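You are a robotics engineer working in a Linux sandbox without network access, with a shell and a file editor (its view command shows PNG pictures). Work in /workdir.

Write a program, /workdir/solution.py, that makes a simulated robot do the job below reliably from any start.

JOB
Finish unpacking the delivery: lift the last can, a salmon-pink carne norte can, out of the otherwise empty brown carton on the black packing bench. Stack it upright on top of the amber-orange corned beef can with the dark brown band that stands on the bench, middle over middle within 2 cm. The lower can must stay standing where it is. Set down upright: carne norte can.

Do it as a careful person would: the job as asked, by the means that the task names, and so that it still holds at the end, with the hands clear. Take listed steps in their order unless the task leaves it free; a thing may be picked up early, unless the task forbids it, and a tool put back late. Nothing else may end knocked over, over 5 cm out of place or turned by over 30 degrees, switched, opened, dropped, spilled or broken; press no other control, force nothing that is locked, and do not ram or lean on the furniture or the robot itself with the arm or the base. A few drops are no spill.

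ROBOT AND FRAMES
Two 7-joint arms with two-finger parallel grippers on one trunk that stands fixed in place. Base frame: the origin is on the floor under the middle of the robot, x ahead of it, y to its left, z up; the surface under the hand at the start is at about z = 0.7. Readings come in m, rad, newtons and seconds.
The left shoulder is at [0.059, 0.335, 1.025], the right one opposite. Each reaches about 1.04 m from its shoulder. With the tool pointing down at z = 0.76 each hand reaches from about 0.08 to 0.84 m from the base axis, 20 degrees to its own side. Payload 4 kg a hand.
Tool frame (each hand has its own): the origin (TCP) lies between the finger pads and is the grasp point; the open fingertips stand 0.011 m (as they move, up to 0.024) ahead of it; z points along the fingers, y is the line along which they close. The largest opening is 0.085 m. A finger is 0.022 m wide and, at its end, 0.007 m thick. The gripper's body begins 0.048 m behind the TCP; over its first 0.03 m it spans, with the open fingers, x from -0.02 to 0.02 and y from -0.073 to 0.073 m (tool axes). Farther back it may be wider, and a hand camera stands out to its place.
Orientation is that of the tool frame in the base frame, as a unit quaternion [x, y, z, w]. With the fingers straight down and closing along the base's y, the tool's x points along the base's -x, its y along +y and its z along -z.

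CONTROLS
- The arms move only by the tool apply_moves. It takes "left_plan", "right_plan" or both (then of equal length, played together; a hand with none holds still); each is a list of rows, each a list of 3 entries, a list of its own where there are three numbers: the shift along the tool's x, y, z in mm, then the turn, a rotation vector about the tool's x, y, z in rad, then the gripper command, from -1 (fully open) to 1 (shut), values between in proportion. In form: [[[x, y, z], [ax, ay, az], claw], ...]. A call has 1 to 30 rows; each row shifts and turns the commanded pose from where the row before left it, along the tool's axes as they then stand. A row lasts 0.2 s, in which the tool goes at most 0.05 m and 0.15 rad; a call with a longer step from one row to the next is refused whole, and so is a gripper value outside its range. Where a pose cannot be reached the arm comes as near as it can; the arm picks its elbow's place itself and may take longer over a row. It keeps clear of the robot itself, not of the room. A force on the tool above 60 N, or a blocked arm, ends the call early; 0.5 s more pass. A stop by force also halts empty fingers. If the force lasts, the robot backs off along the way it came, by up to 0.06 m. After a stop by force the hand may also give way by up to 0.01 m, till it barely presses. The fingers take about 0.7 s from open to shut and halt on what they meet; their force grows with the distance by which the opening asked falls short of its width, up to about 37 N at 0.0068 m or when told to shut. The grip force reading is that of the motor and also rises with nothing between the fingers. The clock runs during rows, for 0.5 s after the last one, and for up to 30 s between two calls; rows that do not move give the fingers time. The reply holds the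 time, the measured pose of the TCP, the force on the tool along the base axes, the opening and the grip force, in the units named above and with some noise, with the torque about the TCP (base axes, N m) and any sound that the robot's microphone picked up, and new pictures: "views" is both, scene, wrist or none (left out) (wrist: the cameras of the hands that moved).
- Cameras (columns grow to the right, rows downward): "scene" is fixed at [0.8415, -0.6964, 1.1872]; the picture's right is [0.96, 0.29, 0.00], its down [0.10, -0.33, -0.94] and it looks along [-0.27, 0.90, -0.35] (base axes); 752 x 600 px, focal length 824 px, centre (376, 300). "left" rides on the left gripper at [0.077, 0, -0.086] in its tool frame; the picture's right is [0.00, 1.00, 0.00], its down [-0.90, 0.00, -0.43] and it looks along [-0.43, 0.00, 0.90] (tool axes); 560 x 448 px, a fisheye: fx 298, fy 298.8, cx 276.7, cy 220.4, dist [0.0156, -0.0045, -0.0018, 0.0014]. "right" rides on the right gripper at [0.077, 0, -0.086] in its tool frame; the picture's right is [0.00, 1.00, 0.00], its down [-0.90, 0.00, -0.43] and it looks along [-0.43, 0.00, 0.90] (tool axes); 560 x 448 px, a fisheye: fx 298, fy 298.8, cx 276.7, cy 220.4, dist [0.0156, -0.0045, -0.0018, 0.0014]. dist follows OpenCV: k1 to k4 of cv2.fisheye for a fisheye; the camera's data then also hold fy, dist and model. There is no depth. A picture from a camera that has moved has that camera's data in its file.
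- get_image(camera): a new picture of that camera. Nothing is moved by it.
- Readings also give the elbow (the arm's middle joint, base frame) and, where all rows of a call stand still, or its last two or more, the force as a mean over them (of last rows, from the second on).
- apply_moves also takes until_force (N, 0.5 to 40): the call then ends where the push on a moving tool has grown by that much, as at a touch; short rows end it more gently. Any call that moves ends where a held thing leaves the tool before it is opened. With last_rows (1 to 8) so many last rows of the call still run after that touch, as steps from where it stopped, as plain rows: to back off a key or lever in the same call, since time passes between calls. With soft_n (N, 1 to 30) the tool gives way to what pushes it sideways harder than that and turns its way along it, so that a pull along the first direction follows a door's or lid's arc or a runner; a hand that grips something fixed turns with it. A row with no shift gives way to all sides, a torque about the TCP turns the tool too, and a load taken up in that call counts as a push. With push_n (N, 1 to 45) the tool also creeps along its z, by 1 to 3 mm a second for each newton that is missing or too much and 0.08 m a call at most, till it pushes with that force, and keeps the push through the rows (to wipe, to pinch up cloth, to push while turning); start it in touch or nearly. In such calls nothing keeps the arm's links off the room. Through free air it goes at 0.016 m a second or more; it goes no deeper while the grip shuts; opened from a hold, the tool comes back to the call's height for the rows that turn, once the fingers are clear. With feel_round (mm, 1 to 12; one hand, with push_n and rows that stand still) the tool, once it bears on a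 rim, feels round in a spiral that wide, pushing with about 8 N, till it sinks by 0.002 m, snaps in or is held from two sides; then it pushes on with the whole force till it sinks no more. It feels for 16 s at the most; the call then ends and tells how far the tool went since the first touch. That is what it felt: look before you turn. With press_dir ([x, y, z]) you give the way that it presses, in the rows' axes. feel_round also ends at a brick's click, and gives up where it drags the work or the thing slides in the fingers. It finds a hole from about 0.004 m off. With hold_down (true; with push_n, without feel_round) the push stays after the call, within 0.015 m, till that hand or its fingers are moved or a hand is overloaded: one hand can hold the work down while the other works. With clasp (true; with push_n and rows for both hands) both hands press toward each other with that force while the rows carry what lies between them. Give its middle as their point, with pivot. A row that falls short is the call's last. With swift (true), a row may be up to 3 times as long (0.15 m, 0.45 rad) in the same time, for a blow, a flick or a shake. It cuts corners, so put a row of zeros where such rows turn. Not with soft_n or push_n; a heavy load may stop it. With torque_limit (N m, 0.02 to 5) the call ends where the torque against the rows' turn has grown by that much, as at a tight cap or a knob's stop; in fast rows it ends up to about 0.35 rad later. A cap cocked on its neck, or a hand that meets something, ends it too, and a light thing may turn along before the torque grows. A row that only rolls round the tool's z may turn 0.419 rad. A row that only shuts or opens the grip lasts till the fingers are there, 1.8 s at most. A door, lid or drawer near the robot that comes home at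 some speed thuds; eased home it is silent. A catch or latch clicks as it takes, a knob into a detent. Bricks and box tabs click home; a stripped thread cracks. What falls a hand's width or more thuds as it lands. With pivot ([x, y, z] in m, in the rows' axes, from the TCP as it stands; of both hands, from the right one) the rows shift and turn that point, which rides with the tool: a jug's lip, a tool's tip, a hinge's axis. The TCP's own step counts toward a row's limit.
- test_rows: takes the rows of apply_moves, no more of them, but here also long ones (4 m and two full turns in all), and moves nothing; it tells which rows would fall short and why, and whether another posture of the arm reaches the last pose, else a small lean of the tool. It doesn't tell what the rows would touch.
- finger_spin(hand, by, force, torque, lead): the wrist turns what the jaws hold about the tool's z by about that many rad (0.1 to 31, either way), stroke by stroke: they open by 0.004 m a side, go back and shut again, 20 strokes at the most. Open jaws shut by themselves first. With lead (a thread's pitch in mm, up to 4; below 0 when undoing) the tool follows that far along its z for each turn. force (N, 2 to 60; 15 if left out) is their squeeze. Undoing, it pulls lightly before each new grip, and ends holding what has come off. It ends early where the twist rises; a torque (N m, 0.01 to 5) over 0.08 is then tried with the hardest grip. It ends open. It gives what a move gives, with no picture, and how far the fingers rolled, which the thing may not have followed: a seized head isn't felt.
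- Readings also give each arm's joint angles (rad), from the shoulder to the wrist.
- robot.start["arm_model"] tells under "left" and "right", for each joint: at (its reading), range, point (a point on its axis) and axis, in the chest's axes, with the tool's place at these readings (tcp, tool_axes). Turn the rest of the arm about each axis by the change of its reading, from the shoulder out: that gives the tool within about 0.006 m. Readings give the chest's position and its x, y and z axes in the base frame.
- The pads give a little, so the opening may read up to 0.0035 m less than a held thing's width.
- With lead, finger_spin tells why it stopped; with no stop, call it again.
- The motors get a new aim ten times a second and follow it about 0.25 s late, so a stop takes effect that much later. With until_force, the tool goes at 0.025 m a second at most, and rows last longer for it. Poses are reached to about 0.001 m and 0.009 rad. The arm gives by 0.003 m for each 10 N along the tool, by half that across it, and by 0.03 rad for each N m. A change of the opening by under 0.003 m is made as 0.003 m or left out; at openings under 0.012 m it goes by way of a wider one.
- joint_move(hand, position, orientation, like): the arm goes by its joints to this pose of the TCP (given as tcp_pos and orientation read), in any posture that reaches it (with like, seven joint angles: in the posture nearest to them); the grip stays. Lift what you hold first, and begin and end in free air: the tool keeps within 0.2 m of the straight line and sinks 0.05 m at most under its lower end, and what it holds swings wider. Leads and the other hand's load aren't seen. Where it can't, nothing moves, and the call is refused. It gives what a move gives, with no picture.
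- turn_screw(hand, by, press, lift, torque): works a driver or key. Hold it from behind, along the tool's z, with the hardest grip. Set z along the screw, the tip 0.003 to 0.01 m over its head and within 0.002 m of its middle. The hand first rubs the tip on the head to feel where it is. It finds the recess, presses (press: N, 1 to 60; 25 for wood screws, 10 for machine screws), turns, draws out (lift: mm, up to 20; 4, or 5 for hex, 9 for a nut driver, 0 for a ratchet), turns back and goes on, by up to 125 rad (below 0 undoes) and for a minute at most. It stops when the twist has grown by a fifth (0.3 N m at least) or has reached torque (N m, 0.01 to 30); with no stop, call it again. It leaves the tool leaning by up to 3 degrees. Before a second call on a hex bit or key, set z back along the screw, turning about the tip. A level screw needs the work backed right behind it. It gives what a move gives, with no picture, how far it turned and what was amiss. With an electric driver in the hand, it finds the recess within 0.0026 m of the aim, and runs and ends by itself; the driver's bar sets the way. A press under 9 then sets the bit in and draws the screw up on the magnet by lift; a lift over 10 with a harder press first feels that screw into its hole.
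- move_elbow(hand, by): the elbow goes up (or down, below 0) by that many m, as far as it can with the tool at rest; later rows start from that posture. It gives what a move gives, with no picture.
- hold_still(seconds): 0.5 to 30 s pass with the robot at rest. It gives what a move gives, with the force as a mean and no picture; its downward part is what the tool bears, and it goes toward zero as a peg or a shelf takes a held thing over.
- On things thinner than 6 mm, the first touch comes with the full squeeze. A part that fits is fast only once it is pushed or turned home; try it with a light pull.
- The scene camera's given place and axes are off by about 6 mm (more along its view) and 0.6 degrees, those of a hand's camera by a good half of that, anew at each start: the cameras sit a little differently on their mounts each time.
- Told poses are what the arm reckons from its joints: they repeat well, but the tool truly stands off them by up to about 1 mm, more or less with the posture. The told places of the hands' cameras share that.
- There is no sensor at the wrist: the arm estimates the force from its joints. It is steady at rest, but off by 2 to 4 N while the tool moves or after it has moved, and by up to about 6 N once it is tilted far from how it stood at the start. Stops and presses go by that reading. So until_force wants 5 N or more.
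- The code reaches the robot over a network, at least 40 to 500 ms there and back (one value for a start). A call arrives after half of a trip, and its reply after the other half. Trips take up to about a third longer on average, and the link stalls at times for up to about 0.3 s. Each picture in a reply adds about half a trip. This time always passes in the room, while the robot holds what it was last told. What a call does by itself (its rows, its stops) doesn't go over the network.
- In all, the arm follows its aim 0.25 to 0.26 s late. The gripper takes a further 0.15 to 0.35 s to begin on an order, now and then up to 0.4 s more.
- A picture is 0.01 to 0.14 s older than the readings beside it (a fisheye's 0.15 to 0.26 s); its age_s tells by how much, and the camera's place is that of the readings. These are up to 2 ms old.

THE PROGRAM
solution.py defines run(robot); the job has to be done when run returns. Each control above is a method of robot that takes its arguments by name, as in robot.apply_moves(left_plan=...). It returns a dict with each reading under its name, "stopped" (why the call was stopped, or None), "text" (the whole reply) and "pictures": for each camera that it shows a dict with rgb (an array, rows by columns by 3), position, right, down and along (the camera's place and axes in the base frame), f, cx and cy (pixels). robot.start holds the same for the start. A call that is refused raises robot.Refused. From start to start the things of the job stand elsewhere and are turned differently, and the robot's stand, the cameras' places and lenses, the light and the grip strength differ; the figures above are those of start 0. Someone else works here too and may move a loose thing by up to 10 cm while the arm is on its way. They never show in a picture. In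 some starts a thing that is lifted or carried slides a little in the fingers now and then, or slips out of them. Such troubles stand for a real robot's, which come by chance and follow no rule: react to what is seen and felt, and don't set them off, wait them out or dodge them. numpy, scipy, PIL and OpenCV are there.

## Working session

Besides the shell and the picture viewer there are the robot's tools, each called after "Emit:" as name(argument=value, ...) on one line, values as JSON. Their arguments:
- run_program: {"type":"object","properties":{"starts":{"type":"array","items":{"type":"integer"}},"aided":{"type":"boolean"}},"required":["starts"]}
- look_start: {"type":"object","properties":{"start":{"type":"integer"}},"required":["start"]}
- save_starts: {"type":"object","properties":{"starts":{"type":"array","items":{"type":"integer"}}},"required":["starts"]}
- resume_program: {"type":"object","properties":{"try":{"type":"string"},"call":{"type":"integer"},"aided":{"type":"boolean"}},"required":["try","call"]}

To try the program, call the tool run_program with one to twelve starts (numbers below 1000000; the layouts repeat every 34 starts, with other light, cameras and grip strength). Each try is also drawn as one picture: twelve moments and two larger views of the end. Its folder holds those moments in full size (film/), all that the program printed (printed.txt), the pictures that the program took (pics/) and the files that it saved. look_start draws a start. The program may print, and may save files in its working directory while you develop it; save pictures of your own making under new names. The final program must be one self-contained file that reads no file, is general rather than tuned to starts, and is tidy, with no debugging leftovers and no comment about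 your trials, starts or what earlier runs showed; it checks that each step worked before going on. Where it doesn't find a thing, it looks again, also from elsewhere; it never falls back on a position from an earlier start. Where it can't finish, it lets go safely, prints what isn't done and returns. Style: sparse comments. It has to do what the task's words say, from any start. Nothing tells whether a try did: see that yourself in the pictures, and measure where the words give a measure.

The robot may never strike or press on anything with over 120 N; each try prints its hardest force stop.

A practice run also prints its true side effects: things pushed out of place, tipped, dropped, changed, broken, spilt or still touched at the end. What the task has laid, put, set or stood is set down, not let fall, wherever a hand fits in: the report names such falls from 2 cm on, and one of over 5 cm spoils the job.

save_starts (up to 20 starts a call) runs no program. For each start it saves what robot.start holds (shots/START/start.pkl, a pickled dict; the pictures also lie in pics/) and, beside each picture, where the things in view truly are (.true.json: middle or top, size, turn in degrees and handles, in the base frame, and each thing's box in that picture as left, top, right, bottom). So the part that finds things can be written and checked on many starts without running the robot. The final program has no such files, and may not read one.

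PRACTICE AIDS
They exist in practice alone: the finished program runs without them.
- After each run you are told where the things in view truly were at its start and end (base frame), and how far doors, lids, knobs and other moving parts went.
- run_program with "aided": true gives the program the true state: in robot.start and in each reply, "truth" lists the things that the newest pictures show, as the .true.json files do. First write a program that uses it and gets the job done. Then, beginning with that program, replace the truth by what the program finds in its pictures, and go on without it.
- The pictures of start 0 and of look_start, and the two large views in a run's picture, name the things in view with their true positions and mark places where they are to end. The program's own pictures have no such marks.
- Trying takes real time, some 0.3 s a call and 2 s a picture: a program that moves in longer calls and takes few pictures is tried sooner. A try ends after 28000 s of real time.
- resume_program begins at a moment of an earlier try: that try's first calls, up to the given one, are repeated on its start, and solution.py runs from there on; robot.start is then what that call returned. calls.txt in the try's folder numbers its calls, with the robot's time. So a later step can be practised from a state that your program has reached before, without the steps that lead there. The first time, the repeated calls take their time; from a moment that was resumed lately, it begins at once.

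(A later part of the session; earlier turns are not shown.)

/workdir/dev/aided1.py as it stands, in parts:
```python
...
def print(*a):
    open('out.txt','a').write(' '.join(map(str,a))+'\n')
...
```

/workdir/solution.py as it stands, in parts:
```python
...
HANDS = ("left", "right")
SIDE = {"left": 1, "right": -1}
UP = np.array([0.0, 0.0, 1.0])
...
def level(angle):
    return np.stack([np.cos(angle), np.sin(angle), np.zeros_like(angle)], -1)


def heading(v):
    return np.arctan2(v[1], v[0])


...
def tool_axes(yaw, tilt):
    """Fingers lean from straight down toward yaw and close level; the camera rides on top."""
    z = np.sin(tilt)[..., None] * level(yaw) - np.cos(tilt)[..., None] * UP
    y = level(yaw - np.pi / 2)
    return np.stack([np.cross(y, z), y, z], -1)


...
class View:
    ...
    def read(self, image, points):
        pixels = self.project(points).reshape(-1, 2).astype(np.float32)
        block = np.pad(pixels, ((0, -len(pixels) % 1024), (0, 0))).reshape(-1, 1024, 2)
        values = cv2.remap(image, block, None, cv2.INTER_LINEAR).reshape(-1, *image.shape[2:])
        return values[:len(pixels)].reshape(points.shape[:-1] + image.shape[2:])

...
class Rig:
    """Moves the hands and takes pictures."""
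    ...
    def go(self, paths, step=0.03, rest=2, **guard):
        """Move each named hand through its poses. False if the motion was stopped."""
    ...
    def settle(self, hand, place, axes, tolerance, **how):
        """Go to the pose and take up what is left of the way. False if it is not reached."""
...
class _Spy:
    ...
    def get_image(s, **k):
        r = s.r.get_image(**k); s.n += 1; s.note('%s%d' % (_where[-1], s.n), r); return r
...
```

Emit:
run_program(starts=[0,1,10,25], aided=true)

```text
start 0: the program ran to its end; ended at 171 s after 98 calls; force stops 0; side effects: none; picture: runs/007_start0/film.png
truly, at the start (base frame, m): carne norte can middle [0.883, -0.042, 0.748], turned -90.0 degrees; corned beef can middle [0.691, 0.021, 0.744], turned 109.0 degrees; corn chip bag middle [0.698, 0.345, 0.887], turned 101.0 degrees; tomato sardine can middle [0.56, -0.18, 0.744], turned -90.0 degrees; corn chip bag middle [0.696, 0.355, 0.846], turned 90.0 degrees; snack carton right flap middle [0.762, 0.206, 0.843], turned to 184.0 degrees (shut 0.0, open 130.0); cheese puff bag middle [0.681, 0.438, 0.877], turned -97.0 degrees; cracker bag middle [0.713, 0.37, 0.813], turned -76.0 degrees; snack carton front flap middle [0.616, 0.443, 0.792], turned to 250.0 degrees (shut 0.0, open 130.0); choco bite bag middle [0.714, 0.303, 0.751], turned -82.0 degrees; can carton left flap middle [0.838, 0.148, 0.904], turned to 118.0 degrees (shut 0.0, open 130.0); can carton front flap middle [0.744, -0.05, 0.833], turned to 252.0 degrees (shut 0.0, open 130.0); choco bite bag middle [0.843, 0.305, 0.876], turned -107.0 degrees; cheese puff bag middle [0.815, 0.346, 0.846], turned 85.0 degrees; choco bite bag middle [0.703, 0.484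, 0.839], turned 169.0 degrees; mackerel can middle [0.515, 0.49, 0.744], turned -71.0 degrees
truly, at the end (base frame, m): carne norte can middle [0.692, 0.02, 0.828], turned -61.0 degrees; corned beef can middle [0.691, 0.021, 0.744], turned 109.0 degrees; can carton front flap middle [0.744, -0.05, 0.833], turned to 252.0 degrees (shut 0.0, open 130.0); can carton left flap middle [0.838, 0.148, 0.904], turned to 118.0 degrees (shut 0.0, open 130.0); snack carton right flap middle [0.762, 0.206, 0.843], turned to 184.0 degrees (shut 0.0, open 130.0); can carton back flap middle [0.944, -0.021, 0.916], turned to 106.0 degrees (shut 0.0, open 130.0); can carton right flap middle [0.867, -0.233, 0.838], turned to 232.0 degrees (shut 0.0, open 130.0); tomato sardine can middle [0.56, -0.18, 0.744], turned -90.0 degrees; can carton middle [0.84, -0.055, 0.786], turned -90.0 degrees; menudo can middle [1.02, -0.03, 1.03], turned -112.0 degrees; corn oil sardine can middle [1.018, 0.027, 0.946], turned -20.0 degrees; fried sardine can middle [1.018, 0.081, 0.946], turned -50.0 degrees; hot sardine can middle [1.02, -0.03, 0.946], turned -98.0 degrees; chili sardine can middle [1.019, -0.085, 1.034], turned 48.0 degrees; large tuna can middle [1.018, 0.137, 1.037], turned -24.0 degrees; corn chip bag middle [0.698, 0.345, 0.887], turned 101.0 degrees
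truly, parts that move: snack carton right flap turns from 0 (shut) to 130 (open) degrees: 184 at the start, 184 to 184 on the way, 184 at the end; snack carton front flap turns from 0 (shut) to 130 (open) degrees: 250 at the start, 250 to 250 on the way, 250 at the end; can carton left flap turns from 0 (shut) to 130 (open) degrees: 118 at the start, 118 to 118 on the way, 118 at the end; can carton front flap turns from 0 (shut) to 130 (open) degrees: 252 at the start, 252 to 252 on the way, 252 at the end; can carton right flap turns from 0 (shut) to 130 (open) degrees: 232 at the start, 232 to 232 on the way, 232 at the end; can carton back flap turns from 0 (shut) to 130 (open) degrees: 106 at the start, 106 to 106 on the way, 106 at the end
Done: the carne norte can stands on the corned beef can.

start 1: the program ran to its end; ended at 118 s after 50 calls; force stops 0; side effects: none; picture: runs/007_start1/film.png
truly, at the start (base frame, m): carne norte can middle [0.933, 0.008, 0.748], turned -90.0 degrees; corned beef can middle [0.618, 0.152, 0.744], turned 54.0 degrees; corn chip bag middle [0.748, 0.395, 0.887], turned 101.0 degrees; corn chip bag middle [0.746, 0.405, 0.846], turned 90.0 degrees; cheese puff bag middle [0.731, 0.488, 0.877], turned -97.0 degrees; snack carton front flap middle [0.666, 0.493, 0.792], turned to 250.0 degrees (shut 0.0, open 130.0); tomato sardine can middle [0.61, -0.13, 0.744], turned -90.0 degrees; cracker bag middle [0.763, 0.42, 0.813], turned -76.0 degrees; snack carton right flap middle [0.812, 0.256, 0.843], turned to 184.0 degrees (shut 0.0, open 130.0); wafer bag middle [0.734, 0.594, 0.896], turned -101.0 degrees; choco bite bag middle [0.753, 0.534, 0.839], turned 169.0 degrees; mackerel can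 middle [0.565, 0.54, 0.744], turned -71.0 degrees; choco bite bag middle [0.764, 0.352, 0.751], turned -82.0 degrees; can carton left flap middle [0.888, 0.198, 0.904], turned to 118.0 degrees (shut 0.0, open 130.0); choco bite bag middle [0.874, 0.467, 0.912], turned 128.0 degrees; cheese puff bag middle [0.865, 0.396, 0.846], turned 85.0 degrees
truly, at the end (base frame, m): carne norte can middle [0.618, 0.152, 0.828], turned -56.0 degrees; corned beef can middle [0.618, 0.152, 0.744], turned 54.0 degrees; snack carton right flap middle [0.812, 0.256, 0.843], turned to 184.0 degrees (shut 0.0, open 130.0); can carton front flap middle [0.794, 0.0, 0.833], turned to 252.0 degrees (shut 0.0, open 130.0); tomato sardine can middle [0.61, -0.13, 0.744], turned -90.0 degrees; can carton left flap middle [0.888, 0.199, 0.904], turned to 118.0 degrees (shut 0.0, open 130.0); corn chip bag middle [0.748, 0.395, 0.887], turned 101.0 degrees; corn chip bag middle [0.746, 0.405, 0.846], turned 90.0 degrees; choco bite bag middle [0.764, 0.352, 0.751], turned -82.0 degrees; cracker bag middle [0.763, 0.42, 0.813], turned -76.0 degrees; choco bite bag middle [0.893, 0.355, 0.876], turned -107.0 degrees; cheese puff bag middle [0.731, 0.488, 0.877], turned -97.0 degrees; cheese puff bag middle [0.865, 0.396, 0.846], turned 85.0 degrees; can carton right flap middle [0.917, -0.183, 0.838], turned to 232.0 degrees (shut 0.0, open 130.0); cracker bag middle [0.773, 0.396, 0.736], turned -106.0 degrees; can carton middle [0.891, -0.005, 0.786], turned -90.0 degrees
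truly, parts that move: snack carton front flap turns from 0 (shut) to 130 (open) degrees: 250 at the start, 250 to 250 on the way, 250 at the end; snack carton right flap turns from 0 (shut) to 130 (open) degrees: 184 at the start, 184 to 184 on the way, 184 at the end; can carton left flap turns from 0 (shut) to 130 (open) degrees: 118 at the start, 118 to 118 on the way, 118 at the end; can carton front flap turns from 0 (shut) to 130 (open) degrees: 252 at the start, 252 to 252 on the way, 252 at the end; can carton right flap turns from 0 (shut) to 130 (open) degrees: 232 at the start, 232 to 232 on the way, 232 at the end; can carton back flap turns from 0 (shut) to 130 (open) degrees: 106 at the start, 106 to 106 on the way, 106 at the end
Done: the carne norte can stands on the corned beef can.

start 10: the program ran to its end; ended at 341 s after 208 calls; force stops 0; side effects: none; picture: runs/007_start10/film.png
truly, at the start (base frame, m): carne norte can middle [0.883, -0.142, 0.748], turned -90.0 degrees; corned beef can middle [0.466, 0.077, 0.744], turned -43.0 degrees; corn chip bag middle [0.698, 0.245, 0.887], turned 101.0 degrees; corn chip bag middle [0.696, 0.255, 0.846], turned 90.0 degrees; cheese puff bag middle [0.681, 0.338, 0.877], turned -97.0 degrees; tomato sardine can middle [0.56, -0.28, 0.744], turned -90.0 degrees; snack carton front flap middle [0.616, 0.343, 0.792], turned to 250.0 degrees (shut 0.0, open 130.0); cracker bag middle [0.713, 0.271, 0.813], turned -76.0 degrees; choco bite bag middle [0.702, 0.385, 0.839], turned 169.0 degrees; wafer bag middle [0.684, 0.444, 0.896], turned -101.0 degrees; snack carton right flap middle [0.762, 0.106, 0.843], turned to 184.0 degrees (shut 0.0, open 130.0); mackerel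 can middle [0.515, 0.39, 0.744], turned -71.0 degrees; choco bite bag middle [0.714, 0.203, 0.751], turned -82.0 degrees; can carton front flap middle [0.744, -0.149, 0.833], turned to 252.0 degrees (shut 0.0, open 130.0); milk candy bag middle [0.699, 0.452, 0.863], turned -14.0 degrees; choco bite bag middle [0.824, 0.318, 0.912], turned 128.0 degrees
truly, at the end (base frame, m): carne norte can middle [0.466, 0.069, 0.831], turned -44.0 degrees; corned beef can middle [0.466, 0.071, 0.744], turned -40.0 degrees; cheese puff bag middle [0.681, 0.338, 0.877], turned -97.0 degrees; corn chip bag middle [0.698, 0.245, 0.887], turned 101.0 degrees; snack carton front flap middle [0.616, 0.343, 0.792], turned to 250.0 degrees (shut 0.0, open 130.0); mackerel can middle [0.515, 0.39, 0.744], turned -71.0 degrees; corn chip bag middle [0.696, 0.255, 0.846], turned 90.0 degrees; wafer bag middle [0.684, 0.444, 0.896], turned -101.0 degrees; snack carton right flap middle [0.762, 0.106, 0.843], turned to 184.0 degrees (shut 0.0, open 130.0); choco bite bag middle [0.702, 0.385, 0.839], turned 169.0 degrees; cracker bag middle [0.713, 0.271, 0.813], turned -76.0 degrees; milk candy bag middle [0.699, 0.452, 0.863], turned -14.0 degrees; choco bite bag middle [0.714, 0.203, 0.751], turned -82.0 degrees; can carton left flap middle [0.838, 0.049, 0.904], turned to 118.0 degrees (shut 0.0, open 130.0); prawn cracker bag middle [0.715, 0.435, 0.803], turned 104.0 degrees; can carton front flap middle [0.744, -0.15, 0.833], turned to 252.0 degrees (shut 0.0, open 130.0)
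truly, parts that move: snack carton front flap turns from 0 (shut) to 130 (open) degrees: 250 at the start, 250 to 250 on the way, 250 at the end; snack carton right flap turns from 0 (shut) to 130 (open) degrees: 184 at the start, 184 to 184 on the way, 184 at the end; can carton front flap turns from 0 (shut) to 130 (open) degrees: 252 at the start, 252 to 252 on the way, 252 at the end; can carton left flap turns from 0 (shut) to 130 (open) degrees: 118 at the start, 118 to 118 on the way, 118 at the end; can carton back flap turns from 0 (shut) to 130 (open) degrees: 106 at the start, 106 to 106 on the way, 106 at the end; can carton right flap turns from 0 (shut) to 130 (open) degrees: 232 at the start, 232 to 232 on the way, 232 at the end
Done: the carne norte can stands on the corned beef can.

start 25: the program ran to its end; ended at 127 s after 67 calls; force stops 0; side effects: none; picture: runs/007_start25/film.png
truly, at the start (base frame, m): carne norte can middle [0.883, -0.042, 0.748], turned -90.0 degrees; corned beef can middle [0.458, -0.183, 0.744], turned 149.0 degrees; corn chip bag middle [0.698, 0.345, 0.887], turned 101.0 degrees; snack carton right flap middle [0.762, 0.206, 0.843], turned to 184.0 degrees (shut 0.0, open 130.0); corn chip bag middle [0.696, 0.355, 0.846], turned 90.0 degrees; tomato sardine can middle [0.56, -0.18, 0.744], turned -90.0 degrees; cheese puff bag middle [0.681, 0.438, 0.877], turned -97.0 degrees; can carton left flap middle [0.838, 0.148, 0.904], turned to 118.0 degrees (shut 0.0, open 130.0); cracker bag middle [0.713, 0.37, 0.813], turned -76.0 degrees; choco bite bag middle [0.714, 0.303, 0.751], turned -82.0 degrees; snack carton front flap middle [0.616, 0.443, 0.792], turned to 250.0 degrees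 (shut 0.0, open 130.0); can carton front flap middle [0.744, -0.05, 0.833], turned to 252.0 degrees (shut 0.0, open 130.0); choco bite bag middle [0.843, 0.305, 0.876], turned -107.0 degrees; cheese puff bag middle [0.815, 0.346, 0.846], turned 85.0 degrees; choco bite bag middle [0.703, 0.484, 0.839], turned 169.0 degrees; choco bite bag middle [0.824, 0.417, 0.912], turned 128.0 degrees
truly, at the end (base frame, m): carne norte can middle [0.458, -0.184, 0.828], turned -137.0 degrees; corned beef can middle [0.458, -0.183, 0.744], turned 149.0 degrees; tomato sardine can middle [0.56, -0.18, 0.744], turned -90.0 degrees; can carton front flap middle [0.744, -0.05, 0.833], turned to 252.0 degrees (shut 0.0, open 130.0); snack carton right flap middle [0.762, 0.206, 0.843], turned to 184.0 degrees (shut 0.0, open 130.0); can carton left flap middle [0.838, 0.148, 0.904], turned to 118.0 degrees (shut 0.0, open 130.0); corn chip bag middle [0.698, 0.345, 0.887], turned 101.0 degrees; corn chip bag middle [0.696, 0.355, 0.846], turned 90.0 degrees; can carton middle [0.84, -0.055, 0.786], turned -90.0 degrees
truly, parts that move: snack carton right flap turns from 0 (shut) to 130 (open) degrees: 184 at the start, 184 to 184 on the way, 184 at the end; can carton left flap turns from 0 (shut) to 130 (open) degrees: 118 at the start, 118 to 118 on the way, 118 at the end; snack carton front flap turns from 0 (shut) to 130 (open) degrees: 250 at the start, 250 to 250 on the way, 250 at the end; can carton front flap turns from 0 (shut) to 130 (open) degrees: 252 at the start, 252 to 252 on the way, 252 at the end; can carton right flap turns from 0 (shut) to 130 (open) degrees: 232 at the start, 232 to 232 on the way, 232 at the end; can carton back flap turns from 0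 (shut) to 130 (open) degrees: 106 at the start, 106 to 106 on the way, 106 at the end
Done: the carne norte can stands on the corned beef can.
```

```bash
cd /workdir; for s in 0 1 25; do echo == $s; cut -c1-200 runs/007_start$s/out.txt; done; echo == 10; cut -c1-170 runs/007_start10/out.txt | head -50
```

```text
== 0
  7    10s survey (array([ 0.6,  0.2, -0.1]), array([ 0. ,  0.1, -0.4]), np.float64(0.36), [([0.52, 0.49], 'ooo'), ([0.69, 0.02], 'bbbbb'), ([0.56, -0.18], 'oo--o'), ([0.88, -0.04], 'occco')]) | carne
  7    10s plan_grip ('left', -30, 35, -0.025, array([9.4])) | carne [0.883, -0.042, 0.748] t0 beef [0.691, 0.021, 0.744]
 10    19s plan_grip ('left', -30, 35, -0.025, array([9.6])) | carne [0.883, -0.042, 0.748] t0 beef [0.691, 0.021, 0.744]
 14    32s approach True | carne [0.883, -0.042, 0.748] t0 beef [0.691, 0.021, 0.744]
 16    35s take (True, array([ 0.6,  0.2, -1.5]), np.float64(-0.0), 0.0529) | carne [0.883, -0.042, 0.749] t0 beef [0.691, 0.021, 0.744]
 21    46s carry (True, 0, array([ 1.3, -0.3, -0.3]), array([-0.3, -0.6, -0.3])) | carne [0.594, 0.022, 0.95] t0 beef [0.691, 0.021, 0.744]
 22    46s held_lid [-34.9   1.4  50.7] | carne [0.594, 0.022, 0.95] t0 beef [0.691, 0.021, 0.744]
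 25    55s held_lid [-35.6  -0.3  50.5] | carne [0.691, 0.022, 0.855] t0 beef [0.691, 0.021, 0.744]
 26    55s line_up (True, array([-35.5,  -0.3,  50.5]), np.float64(35.0)) | carne [0.691, 0.022, 0.855] t0 beef [0.691, 0.021, 0.744]
 30    63s touch_down (array([0., 0.]), np.float64(0.2), array([-0.3,  0.3]), [0.4, -2.1, -2.4]) | carne [0.691, 0.02, 0.83] t0 beef [0.691, 0.021, 0.744]
 34    70s touch_down (array([1.4, 0. ]), np.float64(-1.4), array([2.1, 0. ]), [-0.4, -1.9, -0.7]) | carne [0.693, 0.02, 0.832] t0 beef [0.691, 0.021, 0.744]
 37    75s touch_down (array([-1.4,  0. ]), np.float64(-1.7), array([-1.6,  0.1]), [0.4, -2.0, -0.6]) | carne [0.69, 0.02, 0.832] t0 beef [0.691, 0.021, 0.744]
 41    81s touch_down (array([0.7, 1.2]), np.float64(-1.5), array([ 1.4, -2. ]), [0.6, -0.9, -0.7]) | carne [0.693, 0.018, 0.832] t0 beef [0.691, 0.021, 0.744]
 46    88s touch_down (array([-0.7, -1.2]), np.float64(-1.5), array([-0.4,  1.4]), [0.6, -0.9, -0.8]) | carne [0.691, 0.022, 0.832] t0 beef [0.691, 0.021, 0.744]
 51    96s touch_down (array([ 0.7, -1.2]), np.float64(0.2), array([0.4, 1.4]), [-1.5, -2.5, -3.1]) | carne [0.692, 0.022, 0.83] t0 beef [0.691, 0.021, 0.744]
 56   104s touch_down (array([-0.7,  1.2]), np.float64(-1.5), array([-1. , -1.6]), [-0.6, -0.8, 0.3]) | carne [0.691, 0.019, 0.832] t0 beef [0.691, 0.021, 0.744]
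 61   111s touch_down (array([2.8, 0. ]), np.float64(-1.4), array([ 3.5, -0.3]), [0.3, -1.3, -0.7]) | carne [0.695, 0.02, 0.832] t0 beef [0.691, 0.021, 0.744]
 64   116s touch_down (array([-2.8,  0. ]), np.float64(-1.4), array([-3.2, -0.3]), [-0.5, -0.4, 0.2]) | carne [0.688, 0.02, 0.832] t0 beef [0.691, 0.021, 0.744]
 69   124s touch_down (array([2.1, 1.2]), np.float64(-1.5), array([ 3.3, -1.7]), [0.3, -1.1, -1.0]) | carne [0.694, 0.019, 0.832] t0 beef [0.691, 0.021, 0.744]
 72   129s touch_down (array([-2.1, -1.2]), np.float64(-1.5), array([-2. ,  1.3]), [0.0, -1.5, -1.0]) | carne [0.689, 0.022, 0.832] t0 beef [0.691, 0.021, 0.744]
 77   137s touch_down (array([ 2.1, -1.2]), np.float64(-1.5), array([2.1, 0.8]), [0.0, -1.1, 0.3]) | carne [0.693, 0.021, 0.832] t0 beef [0.691, 0.021, 0.744]
 80   142s touch_down (array([-2.1,  1.2]), np.float64(-1.3), array([-1.2, -1.5]), [-0.7, -1.3, -0.1]) | carne [0.69, 0.019, 0.832] t0 beef [0.691, 0.021, 0.744]
 85   150s touch_down (array([0. , 2.4]), np.float64(-1.2), array([-0.3, -3.1]), [-0.4, -2.2, -1.2]) | carne [0.691, 0.017, 0.832] t0 beef [0.691, 0.021, 0.744]
 89   156s touch_down (array([ 0. , -2.4]), np.float64(-1.6), array([0.4, 2. ]), [-0.7, -1.8, 0.1]) | carne [0.692, 0.023, 0.832] t0 beef [0.691, 0.021, 0.744]
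 94   164s touch_down (array([0., 0.]), np.float64(2.2), array([ 0.1, -0.1]), [0.0, -0.8, -0.6]) | carne [0.692, 0.02, 0.828] t0 beef [0.691, 0.021, 0.744]
 94   164s seat True | carne [0.692, 0.02, 0.828] t0 beef [0.691, 0.021, 0.744]
 97   169s stacked_lid [-0.4 -0.5 84. ] | carne [0.692, 0.02, 0.828] t0 beef [0.691, 0.021, 0.744]
 97   169s stack True | carne [0.692, 0.02, 0.828] t0 beef [0.691, 0.021, 0.744]
== 1
  7    10s survey (array([ 1.2,  1.4, -1.3]), array([0.5, 0.8, 0. ]), np.float64(0.31), [([0.62, 0.15], 'bbb--bb'), ([0.57, 0.54], 'ooooo'), ([0.61, -0.13], 'oo--o'), ([0.93, 0.01], 'occo')]) | carne 
  7    10s plan_grip ('left', -35, 44, -0.008, array([4.5])) | carne [0.933, 0.008, 0.748] t0 beef [0.618, 0.152, 0.744]
 10    20s plan_grip ('left', -35, 44, -0.008, array([4.5])) | carne [0.933, 0.008, 0.748] t0 beef [0.618, 0.152, 0.744]
 14    34s approach True | carne [0.933, 0.008, 0.748] t0 beef [0.618, 0.152, 0.744]
 16    38s take (True, array([ 1.2,  0.7, -0.7]), np.float64(0.2), 0.0527) | carne [0.933, 0.008, 0.748] t0 beef [0.618, 0.152, 0.744]
   stop in carry call 17 stopped in row 5 (left hand): the held thing left the tool; the commanded pose is now the measured one [0.9342, 0.009, 0.8456] [0.5003, -0.3993, 1.1203] [-1.0, -1.1, -1.0] [-0
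 17    40s carry (False, False, False, False) | carne [0.93, 0.01, 0.748] t0 beef [0.618, 0.152, 0.744]
 17    40s stack False | carne [0.93, 0.01, 0.748] t0 beef [0.618, 0.152, 0.744]
 22    48s survey (array([ 3.9, -1.1, -0.7]), array([ 0.6,  0.7, -0.1]), np.float64(0.32), [([0.62, 0.15], 'bbb--bbb-bb'), ([0.57, 0.54], 'ooooooo'), ([0.61, -0.13], 'oo--o-o'), ([0.93, 0.01], 'occo--
 22    48s plan_grip ('left', -35, 44, -0.008, array([4.8])) | carne [0.93, 0.01, 0.748] t0 beef [0.618, 0.152, 0.744]
 25    57s plan_grip ('left', -35, 44, -0.008, array([5.])) | carne [0.93, 0.01, 0.748] t0 beef [0.618, 0.152, 0.744]
 29    71s approach True | carne [0.93, 0.01, 0.748] t0 beef [0.618, 0.152, 0.744]
 31    75s take (True, array([ 2.7, -1. , -0.8]), np.float64(0.1), 0.0527) | carne [0.931, 0.01, 0.748] t0 beef [0.618, 0.152, 0.744]
 36    88s carry (True, 0, array([ 0.7,  0.4, -0.5]), array([ 0.4,  0.5, -0.5])) | carne [0.484, 0.152, 0.95] t0 beef [0.618, 0.152, 0.744]
 37    88s held_lid [-55.6  -0.1  57.3] | carne [0.484, 0.152, 0.95] t0 beef [0.618, 0.152, 0.744]
 41   100s held_lid [-55.4  -0.4  57.4] | carne [0.618, 0.152, 0.857] t0 beef [0.618, 0.152, 0.744]
 42   100s line_up (True, array([-55.5,  -0.4,  57.4]), np.float64(44.0)) | carne [0.618, 0.152, 0.857] t0 beef [0.618, 0.152, 0.744]
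 46   110s touch_down (array([0., 0.]), np.float64(3.5), array([0. , 0.2]), [-0.6, 0.6, 1.2]) | carne [0.618, 0.152, 0.829] t0 beef [0.618, 0.152, 0.744]
 46   110s seat True | carne [0.618, 0.152, 0.829] t0 beef [0.618, 0.152, 0.744]
 49   115s stacked_lid [ 0.  -0.1 84. ] | carne [0.618, 0.152, 0.828] t0 beef [0.618, 0.152, 0.744]
 49   115s stack True | carne [0.618, 0.152, 0.828] t0 beef [0.618, 0.152, 0.744]
== 25
 15    25s survey (array([ 0.2, -0.7, -0.1]), array([ 0.3, -1.4, -0.2]), np.float64(0.43), [([0.46, -0.18], 'bbo-o-ob'), ([0.51, 0.49], 'ooooo'), ([0.88, -0.04], '-ccc-cc-cc-'), ([0.56, -0.18], '-----
 15    25s plan_grip ('right', 30, 30, -0.025, array([9.1])) | carne [0.883, -0.042, 0.748] t0 beef [0.458, -0.183, 0.744]
 18    35s plan_grip ('right', 30, 31, -0.025, array([8.9])) | carne [0.883, -0.042, 0.748] t0 beef [0.458, -0.183, 0.744]
 22    48s approach True | carne [0.883, -0.042, 0.748] t0 beef [0.458, -0.183, 0.744]
 24    52s take (True, array([-0.8, -0. , -0.6]), np.float64(0.2), 0.0528) | carne [0.884, -0.043, 0.748] t0 beef [0.458, -0.183, 0.744]
 29    65s carry (True, -19, array([ 0.7, -0.7, -0.7]), array([-1.4,  0.1, -0.7])) | carne [0.383, -0.16, 0.945] t2 beef [0.458, -0.183, 0.744]
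 30    65s held_lid [-35.7   1.6  58.8] | carne [0.383, -0.16, 0.945] t2 beef [0.458, -0.183, 0.744]
 33    73s held_lid [-35.8   1.4  58.8] | carne [0.459, -0.183, 0.857] t2 beef [0.458, -0.183, 0.744]
 34    73s line_up (True, array([-33.8,   1.4,  60. ]), np.float64(29.5)) | carne [0.459, -0.183, 0.857] t2 beef [0.458, -0.183, 0.744]
 36    79s touch_down (array([0., 0.]), np.float64(-0.0), array([-0.4,  0.1]), [1.0, -0.1, -0.3]) | carne [0.458, -0.182, 0.832] t1 beef [0.458, -0.183, 0.744]
 41    86s touch_down (array([1.4, 0. ]), np.float64(0.3), array([ 1.6, -0.6]), [-0.1, -0.4, 1.8]) | carne [0.46, -0.183, 0.832] t1 beef [0.458, -0.183, 0.744]
 46    93s touch_down (array([-1.4,  0. ]), np.float64(-0.2), array([-0.5,  1.1]), [0.4, -2.2, 2.8]) | carne [0.458, -0.182, 0.832] t1 beef [0.458, -0.183, 0.744]
 49    98s touch_down (array([0.7, 1.2]), np.float64(0.2), array([ 0.2, -1.1]), [0.5, -0.5, 2.3]) | carne [0.459, -0.184, 0.832] t1 beef [0.458, -0.183, 0.744]
 54   106s touch_down (array([-0.7, -1.2]), np.float64(-0.0), array([-1. ,  1.9]), [1.3, 0.3, 2.4]) | carne [0.458, -0.181, 0.832] t1 beef [0.458, -0.183, 0.744]
 58   112s touch_down (array([ 0.7, -1.2]), np.float64(-0.0), array([1.3, 1.8]), [0.1, -1.5, 2.5]) | carne [0.46, -0.181, 0.832] t1 beef [0.458, -0.183, 0.744]
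 63   119s touch_down (array([-0.7,  1.2]), np.float64(3.1), array([-1., -1.]), [0.2, -1.1, 1.4]) | carne [0.457, -0.184, 0.829] t1 beef [0.458, -0.183, 0.744]
 63   119s seat True | carne [0.457, -0.184, 0.829] t1 beef [0.458, -0.183, 0.744]
 66   124s stacked_lid [-0.5 -1.3 84. ] | carne [0.458, -0.184, 0.828] t0 beef [0.458, -0.183, 0.744]
 66   124s stack True | carne [0.458, -0.184, 0.828] t0 beef [0.458, -0.183, 0.744]
== 10
  7    10s survey (array([-1.7,  0.9,  0.8]), array([-0.6, -0.5,  0.7]), np.float64(0.34), [([0.47, 0.08], 'bbbbb'), ([0.51, 0.39], 'ooo'), ([0.56, -0.28], 'o--o'), ([0.8
  7    10s plan_grip ('right', -25, 31, -0.025, array([10.8])) | carne [0.883, -0.142, 0.748] t0 beef [0.466, 0.077, 0.744]
 10    18s plan_grip ('right', -25, 31, -0.025, array([10.5])) | carne [0.883, -0.142, 0.748] t0 beef [0.466, 0.077, 0.744]
 14    31s approach True | carne [0.883, -0.142, 0.748] t0 beef [0.466, 0.077, 0.744]
 16    34s take (True, array([ 0.2,  0.9, -0.8]), np.float64(-0.4), 0.0528) | carne [0.882, -0.142, 0.748] t0 beef [0.466, 0.077, 0.744]
 21    46s carry (True, 25, array([-1. , -0.5,  0.1]), array([-0.5, -0. ,  0.1])) | carne [0.394, 0.042, 0.947] t1 beef [0.466, 0.077, 0.744]
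 22    46s held_lid [-34.4   0.7  55.9] | carne [0.394, 0.042, 0.947] t1 beef [0.466, 0.077, 0.744]
 26    56s held_lid [-35.7   1.1  58. ] | carne [0.465, 0.077, 0.855] t1 beef [0.466, 0.077, 0.744]
 27    56s line_up (True, array([-35.7,   1.1,  58. ]), np.float64(31.0)) | carne [0.465, 0.077, 0.855] t1 beef [0.466, 0.077, 0.744]
 31    65s touch_down (array([0., 0.]), np.float64(0.6), array([0.3, 0.7]), [0.2, -0.4, 0.2]) | carne [0.466, 0.078, 0.832] t1 beef [0.466, 0.077, 0.744]
 35    71s touch_down (array([1.4, 0. ]), np.float64(0.3), array([0.8, 2. ]), [1.4, -1.7, -1.5]) | carne [0.466, 0.079, 0.832] t1 beef [0.466, 0.077, 0.744]
 40    78s touch_down (array([-1.4,  0. ]), np.float64(-0.1), array([-1. , -0.3]), [1.6, -2.4, -0.2]) | carne [0.464, 0.077, 0.832] t1 beef [0.466, 0.077, 0.744]
 45    86s touch_down (array([0.7, 1.2]), np.float64(0.9), array([ 0.9, -0.2]), [-1.4, -0.6, -0.1]) | carne [0.466, 0.077, 0.831] t1 beef [0.466, 0.077, 0.744]
 50    94s touch_down (array([-0.7, -1.2]), np.float64(0.9), array([0. , 1.4]), [1.3, -1.0, -0.5]) | carne [0.465, 0.079, 0.832] t2 beef [0.466, 0.078, 0.744]
 55   101s touch_down (array([ 0.7, -1.2]), np.float64(0.2), array([0.2, 1.6]), [0.4, -3.8, 0.9]) | carne [0.465, 0.079, 0.832] t2 beef [0.466, 0.077, 0.744]
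 60   109s touch_down (array([-0.7,  1.2]), np.float64(0.2), array([ 0.4, -1.4]), [0.9, -1.3, 0.3]) | carne [0.465, 0.076, 0.832] t1 beef [0.466, 0.077, 0.744]
 65   116s touch_down (array([2.8, 0. ]), np.float64(0.6), array([2.6, 2.2]), [-0.4, 0.4, 1.0]) | carne [0.468, 0.08, 0.832] t1 beef [0.466, 0.077, 0.744]
 70   124s touch_down (array([-2.8,  0. ]), np.float64(-0.2), array([-2.7, -1.1]), [1.8, -0.7, 0.0]) | carne [0.462, 0.076, 0.833] t2 beef [0.466, 0.077, 0.744]
 75   132s touch_down (array([2.1, 1.2]), np.float64(0.6), array([ 3.4, -0.1]), [0.9, 0.1, -1.0]) | carne [0.468, 0.077, 0.832] t1 beef [0.466, 0.077, 0.744]
 79   138s touch_down (array([-2.1, -1.2]), np.float64(0.1), array([-2.8,  0.1]), [1.1, -1.3, 0.1]) | carne [0.462, 0.078, 0.832] t1 beef [0.466, 0.077, 0.744]
 84   146s touch_down (array([ 2.1, -1.2]), np.float64(0.7), array([1. , 2.4]), [0.4, -1.6, 0.7]) | carne [0.467, 0.08, 0.832] t1 beef [0.466, 0.077, 0.744]
 87   151s touch_down (array([-2.1,  1.2]), np.float64(0.2), array([-1.3, -1.7]), [0.9, -0.8, 1.3]) | carne [0.464, 0.076, 0.832] t1 beef [0.466, 0.077, 0.744]
 92   158s touch_down (array([0. , 2.4]), np.float64(0.4), array([ 0.8, -1.5]), [1.2, 0.3, 0.9]) | carne [0.466, 0.076, 0.832] t1 beef [0.466, 0.077, 0.744]
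 97   166s touch_down (array([ 0. , -2.4]), np.float64(0.4), array([-1.9,  2.7]), [0.7, -0.6, 0.1]) | carne [0.464, 0.08, 0.832] t0 beef [0.466, 0.077, 0.744]
102   173s touch_down (array([0., 0.]), np.float64(0.4), array([-0.6, -0.1]), [1.4, -0.1, 0.4]) | carne [0.465, 0.078, 0.832] t1 beef [0.466, 0.077, 0.744]
102   173s seat True | carne [0.465, 0.078, 0.832] t1 beef [0.466, 0.077, 0.744]
105   178s stacked_lid [ 6.7 -1.  84. ] | carne [0.469, 0.077, 0.83] t6 beef [0.466, 0.077, 0.744]
105   178s plan_grip ('right', 0, 24, -0.025, array([129.9])) | carne [0.469, 0.077, 0.83] t6 beef [0.466, 0.077, 0.744]
108   187s take (True, array([ 2.7,  0.5, -2.9]), np.float64(3.0), 0.0528) | carne [0.469, 0.075, 0.831] t5 beef [0.466, 0.076, 0.744]
110   189s held_lid [-24.4   0.6  58.9] | carne [0.469, 0.075, 0.845] t5 beef [0.466, 0.076, 0.744]
113   192s held_lid [-23.9   3.4  55.1] | carne [0.46, 0.077, 0.859] t3 beef [0.466, 0.076, 0.744]
114   192s line_up (True, array([-29.6,   3.4,  52.6]), np.float64(28.1)) | carne [0.46, 0.077, 0.859] t3 beef [0.466, 0.076, 0.744]
118   200s touch_down (array([0., 0.]), np.float64(-1.6), array([ 0.3, -0.5]), [1.2, -2.0, 0.0]) | carne [0.465, 0.08, 0.832] t0 beef [0.466, 0.076, 0.744]
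123   208s touch_down (array([1.4, 0. ]), np.float64(-1.5), array([1.6, 0.5]), [0.8, -0.1, 0.3]) | carne [0.466, 0.08, 0.832] t0 beef [0.466, 0.076, 0.744]
127   214s touch_down (array([-1.4,  0. ]), np.float64(-1.2), array([-0.6,  0.5]), [0.0, 0.8, 0.2]) | carne [0.464, 0.08, 0.832] t1 beef [0.466, 0.076, 0.744]
132   222s touch_down (array([0.7, 1.2]), np.float64(-1.5), array([ 0.9, -0.4]), [1.0, -1.1, -0.5]) | carne [0.466, 0.079, 0.832] t1 beef [0.466, 0.077, 0.744]
135   226s touch_down (array([-0.7, -1.2]), np.float64(-1.6), array([-0.7,  1.2]), [0.1, -2.3, 0.2]) | carne [0.464, 0.081, 0.832] t0 beef [0.466, 0.076, 0.744]
140   234s touch_down (array([ 0.7, -1.2]), np.float64(-1.8), array([0.6, 1.2]), [1.0, -0.3, -0.9]) | carne [0.465, 0.081, 0.832] t0 beef [0.466, 0.076, 0.744]
145   242s touch_down (array([-0.7,  1.2]), np.float64(-1.5), array([-0.7, -0.4]), [0.5, -1.5, -0.2]) | carne [0.464, 0.079, 0.832] t0 beef [0.466, 0.076, 0.744]
150   249s touch_down (array([2.8, 0. ]), np.float64(-1.6), array([ 3.5, -0. ]), [1.8, -2.4, -0.5]) | carne [0.468, 0.08, 0.832] t0 beef [0.466, 0.076, 0.744]
155   257s touch_down (array([-2.8,  0. ]), np.float64(-1.5), array([-3. ,  0.2]), [3.1, -2.3, -1.1]) | carne [0.462, 0.08, 0.832] t0 beef [0.466, 0.076, 0.744]
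160   264s touch_down (array([2.1, 1.2]), np.float64(-1.4), array([ 1.2, -0.2]), [1.8, -1.8, 0.5]) | carne [0.466, 0.079, 0.832] t1 beef [0.466, 0.076, 0.744]
165   272s touch_down (array([-2.1, -1.2]), np.float64(-1.5), array([-2.5,  1.4]), [0.7, -1.7, 0.0]) | carne [0.462, 0.081, 0.832] t0 beef [0.466, 0.076, 0.744]
170   280s touch_down (array([ 2.1, -1.2]), np.float64(-1.4), array([2.1, 0.9]), [1.6, -1.8, 1.4]) | carne [0.467, 0.081, 0.832] t0 beef [0.466, 0.076, 0.744]
175   288s touch_down (array([-2.1,  1.2]), np.float64(-1.4), array([-1.6, -1.1]), [2.3, -0.2, -1.3]) | carne [0.463, 0.079, 0.832] t0 beef [0.466, 0.076, 0.744]
180   295s touch_down (array([0. , 2.4]), np.float64(-1.3), array([-0.5, -2. ]), [1.4, -0.1, -2.5]) | carne [0.464, 0.078, 0.832] t0 beef [0.466, 0.076, 0.744]
185   303s touch_down (array([ 0. , -2.4]), np.float64(-1.4), array([-0.3,  2.9]), [1.8, -0.4, 0.2]) | carne [0.464, 0.082, 0.832] t0 beef [0.466, 0.076, 0.744]
188   308s touch_down (array([0., 0.]), np.float64(-1.2), array([ 0.3, -0.3]), [1.4, -0.3, 0.5]) | carne [0.465, 0.08, 0.832] t0 beef [0.466, 0.076, 0.744]
188   308s seat True | carne [0.465, 0.08, 0.832] t0 beef [0.466, 0.076, 0.744]
188   308s take_again True | carne [0.465, 0.08, 0.832] t0 beef [0.466, 0.076, 0.744]
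```

```bash
cd /workdir; cat > dev/exp_hook.py <<'E'

import pickle
_out=open('out.txt','w')
np.set_printoptions(suppress=True, precision=1, linewidth=200)
def P(*a): print(*a,file=_out,flush=True)
def run(robot):
    robot.start.setdefault('arm_model',{h:{'point':[0,[0.059,0.3353*SIDE[h],0]]} for h in HANDS})
    rig=Rig(robot); hand='left' if rig.reading['left_grip_width']<0.06 else 'right'; rig.opening[hand]=0
    other=HANDS[hand=='left']
    def truth():
        T={t['name']:t for t in robot.get_image(camera=other)['truth']}
        return T['carne norte can'],T['corned beef can']
    c,b=truth(); p,R=rig.pose(hand); yaw=heading(R[:,1])+np.pi/2; tilt=np.arccos(-R[2,2]); f=level(yaw); y=R[:,1]
    foot=(np.array(c['centre'])-0.044*UP-p)@R*[1,0,1]
    def pose(pt,lean=0.0):
        A=tool_axes(yaw,tilt+lean); return pt-A@foot,A
    def fp():
        p,R=rig.pose(hand); return p+R@foot
    for lean,over in [(0.16,0.002),(-0.16,0.002)]:
      for ex,ey in [(0,0),(1.5,0),(-1.2,0),(0,1.5),(1,-1.5),(0,2.5)]:
        c,b=truth(); aim=np.array(b['centre'])+0.044*UP+(ex*f+ey*y)/1000; s=np.sign(lean)
        high=f*s; r=0.024; sink=r*np.sin(abs(lean))
        rig.settle(hand,*pose(aim+0.004*high+0.012*UP,lean),0.0006,step=0.005)
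        rig.go({hand:[pose(aim+0.004*high-0.01*UP,lean)]},step=0.002,until_force=5)
        z1=fp()[2]-aim[2]; cmd=fp()
        rig.go({hand:[(rig.pose(hand)[0]+0.003*UP,rig.pose(hand)[1])]},step=0.002)
        z2=fp()[2]-aim[2]
        rig.go({hand:[pose(aim-over*high+z2*UP,lean),pose(aim-over*high+(z2-sink)*UP,0.0)]},step=0.0015)
        z3=fp()[2]-aim[2]; F3=rig.reading[hand+'_force']; c3,b3=truth()
        rig.go({hand:[pose(aim-0.5*over*high-0.012*UP)]},step=0.002,until_force=5)
        z4=fp()[2]-aim[2]; c4,b4=truth()
        rig.go({hand:[pose(fp()+0.015*UP)]},step=0.004)
        P(lean,ex,ey,'z',np.array([z1,z2,z3,z4])*1000,F3,'beef tilt',b3['tilt'],b4['tilt'],'rel',(np.array(c4['centre'])-b4['centre'])*1000,c4['tilt'],'beef',b4['centre'])
E
cat dev/p[1-5]_*.py dev/exp_hook.py > solution.py
```

```text
(no output)
```

Emit:
resume_program(try="runs/007_start0", call=26, aided=true)

```text
start 0: the program ran to its end; ended at 224 s after 117 calls; force stops 0; side effects: can top is still touched; picture: runs/008_start0/film.png
truly, at the start (base frame, m): carne norte can middle [0.883, -0.042, 0.748], turned -90.0 degrees; corned beef can middle [0.691, 0.021, 0.744], turned 109.0 degrees; corn chip bag middle [0.698, 0.345, 0.887], turned 101.0 degrees; tomato sardine can middle [0.56, -0.18, 0.744], turned -90.0 degrees; corn chip bag middle [0.696, 0.355, 0.846], turned 90.0 degrees; snack carton right flap middle [0.762, 0.206, 0.843], turned to 184.0 degrees (shut 0.0, open 130.0); cheese puff bag middle [0.681, 0.438, 0.877], turned -97.0 degrees; cracker bag middle [0.713, 0.37, 0.813], turned -76.0 degrees; snack carton front flap middle [0.616, 0.443, 0.792], turned to 250.0 degrees (shut 0.0, open 130.0); choco bite bag middle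 [0.714, 0.303, 0.751], turned -82.0 degrees; can carton left flap middle [0.838, 0.148, 0.904], turned to 118.0 degrees (shut 0.0, open 130.0); can carton front flap middle [0.744, -0.05, 0.833], turned to 252.0 degrees (shut 0.0, open 130.0); choco bite bag middle [0.843, 0.305, 0.876], turned -107.0 degrees; cheese puff bag middle [0.815, 0.346, 0.846], turned 85.0 degrees; choco bite bag middle [0.703, 0.484, 0.839], turned 169.0 degrees; mackerel can middle [0.515, 0.49, 0.744], turned -71.0 degrees
truly, at the end (base frame, m): carne norte can middle [0.694, 0.018, 0.847], turned -61.0 degrees; corned beef can middle [0.692, 0.02, 0.744], turned 110.0 degrees; can carton front flap middle [0.744, -0.05, 0.833], turned to 252.0 degrees (shut 0.0, open 130.0); can carton middle [0.84, -0.055, 0.786], turned -90.0 degrees; can carton left flap middle [0.838, 0.148, 0.904], turned to 118.0 degrees (shut 0.0, open 130.0); snack carton right flap middle [0.762, 0.206, 0.843], turned to 184.0 degrees (shut 0.0, open 130.0); can carton back flap middle [0.944, -0.021, 0.916], turned to 106.0 degrees (shut 0.0, open 130.0); tomato sardine can middle [0.56, -0.18, 0.744], turned -90.0 degrees; can carton right flap middle [0.867, -0.233, 0.838], turned to 232.0 degrees (shut 0.0, open 130.0); choco bite bag middle [0.714, 0.303, 0.751], turned -82.0 degrees; choco bite bag middle [0.843, 0.305, 0.876], turned -107.0 degrees; corn chip bag middle [0.698, 0.345, 0.887], turned 101.0 degrees; corn oil sardine can middle [1.018, 0.027, 0.946], turned -20.0 degrees; corn chip bag middle [0.823, 0.317, 0.779], turned -94.0 degrees; hot sardine can middle [1.02, -0.03, 0.946], turned -98.0 degrees; corn chip bag middle [0.696, 0.355, 0.846], turned 90.0 degrees
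truly, parts that move: snack carton right flap turns from 0 (shut) to 130 (open) degrees: 184 at the start, 184 to 184 on the way, 184 at the end; snack carton front flap turns from 0 (shut) to 130 (open) degrees: 250 at the start, 250 to 250 on the way, 250 at the end; can carton left flap turns from 0 (shut) to 130 (open) degrees: 118 at the start, 118 to 118 on the way, 118 at the end; can carton front flap turns from 0 (shut) to 130 (open) degrees: 252 at the start, 252 to 252 on the way, 252 at the end; can carton right flap turns from 0 (shut) to 130 (open) degrees: 232 at the start, 232 to 232 on the way, 232 at the end; can carton back flap turns from 0 (shut) to 130 (open) degrees: 106 at the start, 106 to 106 on the way, 106 at the end
```

```bash
cd /workdir; cat $(ls -d runs/* | tail -1)/out.txt
```

```text
0.16 0 0 z [-0.4  2.4 -0.7 -0.7] [1.1, -1.0, -1.6] beef tilt 0 0 rel [-2. -1. 88.] 0 beef [0.691, 0.021, 0.744]
0.16 1.5 0 z [-0.5  2.6 -0.3 -0.7] [-0.5, -2.2, -2.1] beef tilt 0 0 rel [-2.  0. 88.] 0 beef [0.692, 0.021, 0.744]
0.16 -1.2 0 z [-0.5  2.7 -0.3 -0.4] [0.2, -0.4, 1.3] beef tilt 0 0 rel [-2. -1. 88.] 1 beef [0.691, 0.021, 0.744]
0.16 0 1.5 z [-0.1  2.4 -0.7 -0.8] [-0.6, -1.3, 0.5] beef tilt 0 0 rel [-2. -2. 88.] 0 beef [0.691, 0.021, 0.744]
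0.16 1 -1.5 z [-0.6  2.5 -0.6 -0.4] [0.0, -0.7, -1.2] beef tilt 0 0 rel [-1.  1. 88.] 0 beef [0.691, 0.021, 0.744]
0.16 0 2.5 z [-0.3  2.5 -0.8 -0.8] [-0.1, -1.0, -1.5] beef tilt 0 0 rel [-2. -2. 88.] 0 beef [0.691, 0.021, 0.744]
-0.16 0 0 z [-0.4  2.2 -1.5 -4.2] [-0.2, -1.8, -3.4] beef tilt 0 0 rel [ 1.  0. 84.] 0 beef [0.691, 0.021, 0.744]
-0.16 1.5 0 z [-0.8  2.4 -0.7 -0.7] [1.6, -1.4, -0.1] beef tilt 0 0 rel [ 2.  0. 88.] 0 beef [0.692, 0.021, 0.744]
-0.16 -1.2 0 z [-0.6  2.  -1.2 -4.3] [-0.2, -1.4, -2.6] beef tilt 0 0 rel [ 0.  0. 84.] 0 beef [0.691, 0.021, 0.744]
-0.16 0 1.5 z [-0.7  2.3 -1.8 -4.1] [-0.8, -0.9, -2.8] beef tilt 0 0 rel [ 0. -1. 84.] 0 beef [0.692, 0.02, 0.744]
-0.16 1 -1.5 z [-0.9  1.7 -0.8 -0.8] [-0.5, -2.0, 0.6] beef tilt 1 1 rel [ 1.  1. 87.] 0 beef [0.693, 0.021, 0.745]
-0.16 0 2.5 z [ 0.8  3.9  0.7 -0.7] [-0.1, -0.2, -3.3] beef tilt 0 0 rel [ 1. -3. 88.] 0 beef [0.692, 0.02, 0.744]
```

```bash
cd /workdir; python - <<'E'
s=open('dev/exp_hook.py').read()
s=s.replace("[(0.16,0.002),(-0.16,0.002)]","[(0.16,0.0015),(-0.16,0.0015),(-0.16,0.003)]").replace("[0]+0.003*UP","[0]+0.0008*UP")
s=s.replace("""rig.go({hand:[pose(aim-over*high+z2*UP,lean),pose(aim-over*high+(z2-sink)*UP,0.0)]},step=0.0015)""","""rig.go({hand:[pose(aim-over*high+z2*UP,lean)]},step=0.0015); c2,b2=truth(); z2b=fp()[2]-aim[2]
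        rig.go({hand:[pose(aim-over*high+(z2-sink*k/4)*UP,lean*(1-k/4)) for k in (1,2,3,4)]},step=0.0015)""")
s=s.replace("np.array([z1,z2,z3,z4])*1000,F3,'beef tilt',","np.array([z1,z2,z2b,z3,z4])*1000,F3,'beef tilt',b2['tilt'],")
open('dev/exp_hook.py','w').write(s)
E
cat dev/p[1-5]_*.py dev/exp_hook.py > solution.py
```

```text
(no output)
```

Emit:
resume_program(try="runs/007_start0", call=26, aided=true)

```text
start 0: the program ran to its end; ended at 329 s after 210 calls; force stops 0; side effects: can top is still touched; picture: runs/009_start0/film.png
truly, at the start (base frame, m): carne norte can middle [0.883, -0.042, 0.748], turned -90.0 degrees; corned beef can middle [0.691, 0.021, 0.744], turned 109.0 degrees; corn chip bag middle [0.698, 0.345, 0.887], turned 101.0 degrees; tomato sardine can middle [0.56, -0.18, 0.744], turned -90.0 degrees; corn chip bag middle [0.696, 0.355, 0.846], turned 90.0 degrees; snack carton right flap middle [0.762, 0.206, 0.843], turned to 184.0 degrees (shut 0.0, open 130.0); cheese puff bag middle [0.681, 0.438, 0.877], turned -97.0 degrees; cracker bag middle [0.713, 0.37, 0.813], turned -76.0 degrees; snack carton front flap middle [0.616, 0.443, 0.792], turned to 250.0 degrees (shut 0.0, open 130.0); choco bite bag middle [0.714, 0.303, 0.751], turned -82.0 degrees; can carton left flap middle [0.838, 0.148, 0.904], turned to 118.0 degrees (shut 0.0, open 130.0); can carton front flap middle [0.744, -0.05, 0.833], turned to 252.0 degrees (shut 0.0, open 130.0); choco bite bag middle [0.843, 0.305, 0.876], turned -107.0 degrees; cheese puff bag middle [0.815, 0.346, 0.846], turned 85.0 degrees; choco bite bag middle [0.703, 0.484, 0.839], turned 169.0 degrees; mackerel can middle [0.515, 0.49, 0.744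], turned -71.0 degrees
truly, at the end (base frame, m): carne norte can middle [0.703, 0.009, 0.843], turned -61.0 degrees; corned beef can middle [0.702, 0.01, 0.744], turned 111.0 degrees; can carton front flap middle [0.747, -0.049, 0.832], turned to 256.2 degrees (shut 0.0, open 130.0); can carton middle [0.84, -0.055, 0.786], turned -90.0 degrees; can carton left flap middle [0.838, 0.148, 0.904], turned to 118.0 degrees (shut 0.0, open 130.0); snack carton right flap middle [0.762, 0.206, 0.843], turned to 184.0 degrees (shut 0.0, open 130.0); can carton back flap middle [0.944, -0.021, 0.916], turned to 106.0 degrees (shut 0.0, open 130.0); tomato sardine can middle [0.56, -0.18, 0.744], turned -90.0 degrees; can carton right flap middle [0.867, -0.233, 0.838], turned to 232.0 degrees (shut 0.0, open 130.0); corn oil sardine can middle [1.018, 0.027, 0.946], turned -20.0 degrees; choco bite bag middle [0.843, 0.305, 0.876], turned -107.0 degrees; hot sardine can middle [1.02, -0.03, 0.946], turned -98.0 degrees; fried sardine can middle [1.018, 0.081, 0.946], turned -50.0 degrees; corn chip bag middle [0.698, 0.345, 0.887], turned 101.0 degrees; corn oil sardine can middle [1.019, -0.085, 0.946], turned -82.0 degrees; corn chip bag middle [0.823, 0.317, 0.779], turned -94.0 degrees
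truly, parts that move: snack carton right flap turns from 0 (shut) to 130 (open) degrees: 184 at the start, 184 to 184 on the way, 184 at the end; snack carton front flap turns from 0 (shut) to 130 (open) degrees: 250 at the start, 250 to 250 on the way, 250 at the end; can carton left flap turns from 0 (shut) to 130 (open) degrees: 118 at the start, 118 to 118 on the way, 118 at the end; can carton front flap turns from 0 (shut) to 130 (open) degrees: 252 at the start, 252 to 256.2 on the way, 256.2 at the end; can carton back flap turns from 0 (shut) to 130 (open) degrees: 106 at the start, 106 to 106 on the way, 106 at the end; can carton right flap turns from 0 (shut) to 130 (open) degrees: 232 at the start, 232 to 232 on the way, 232 at the end
```

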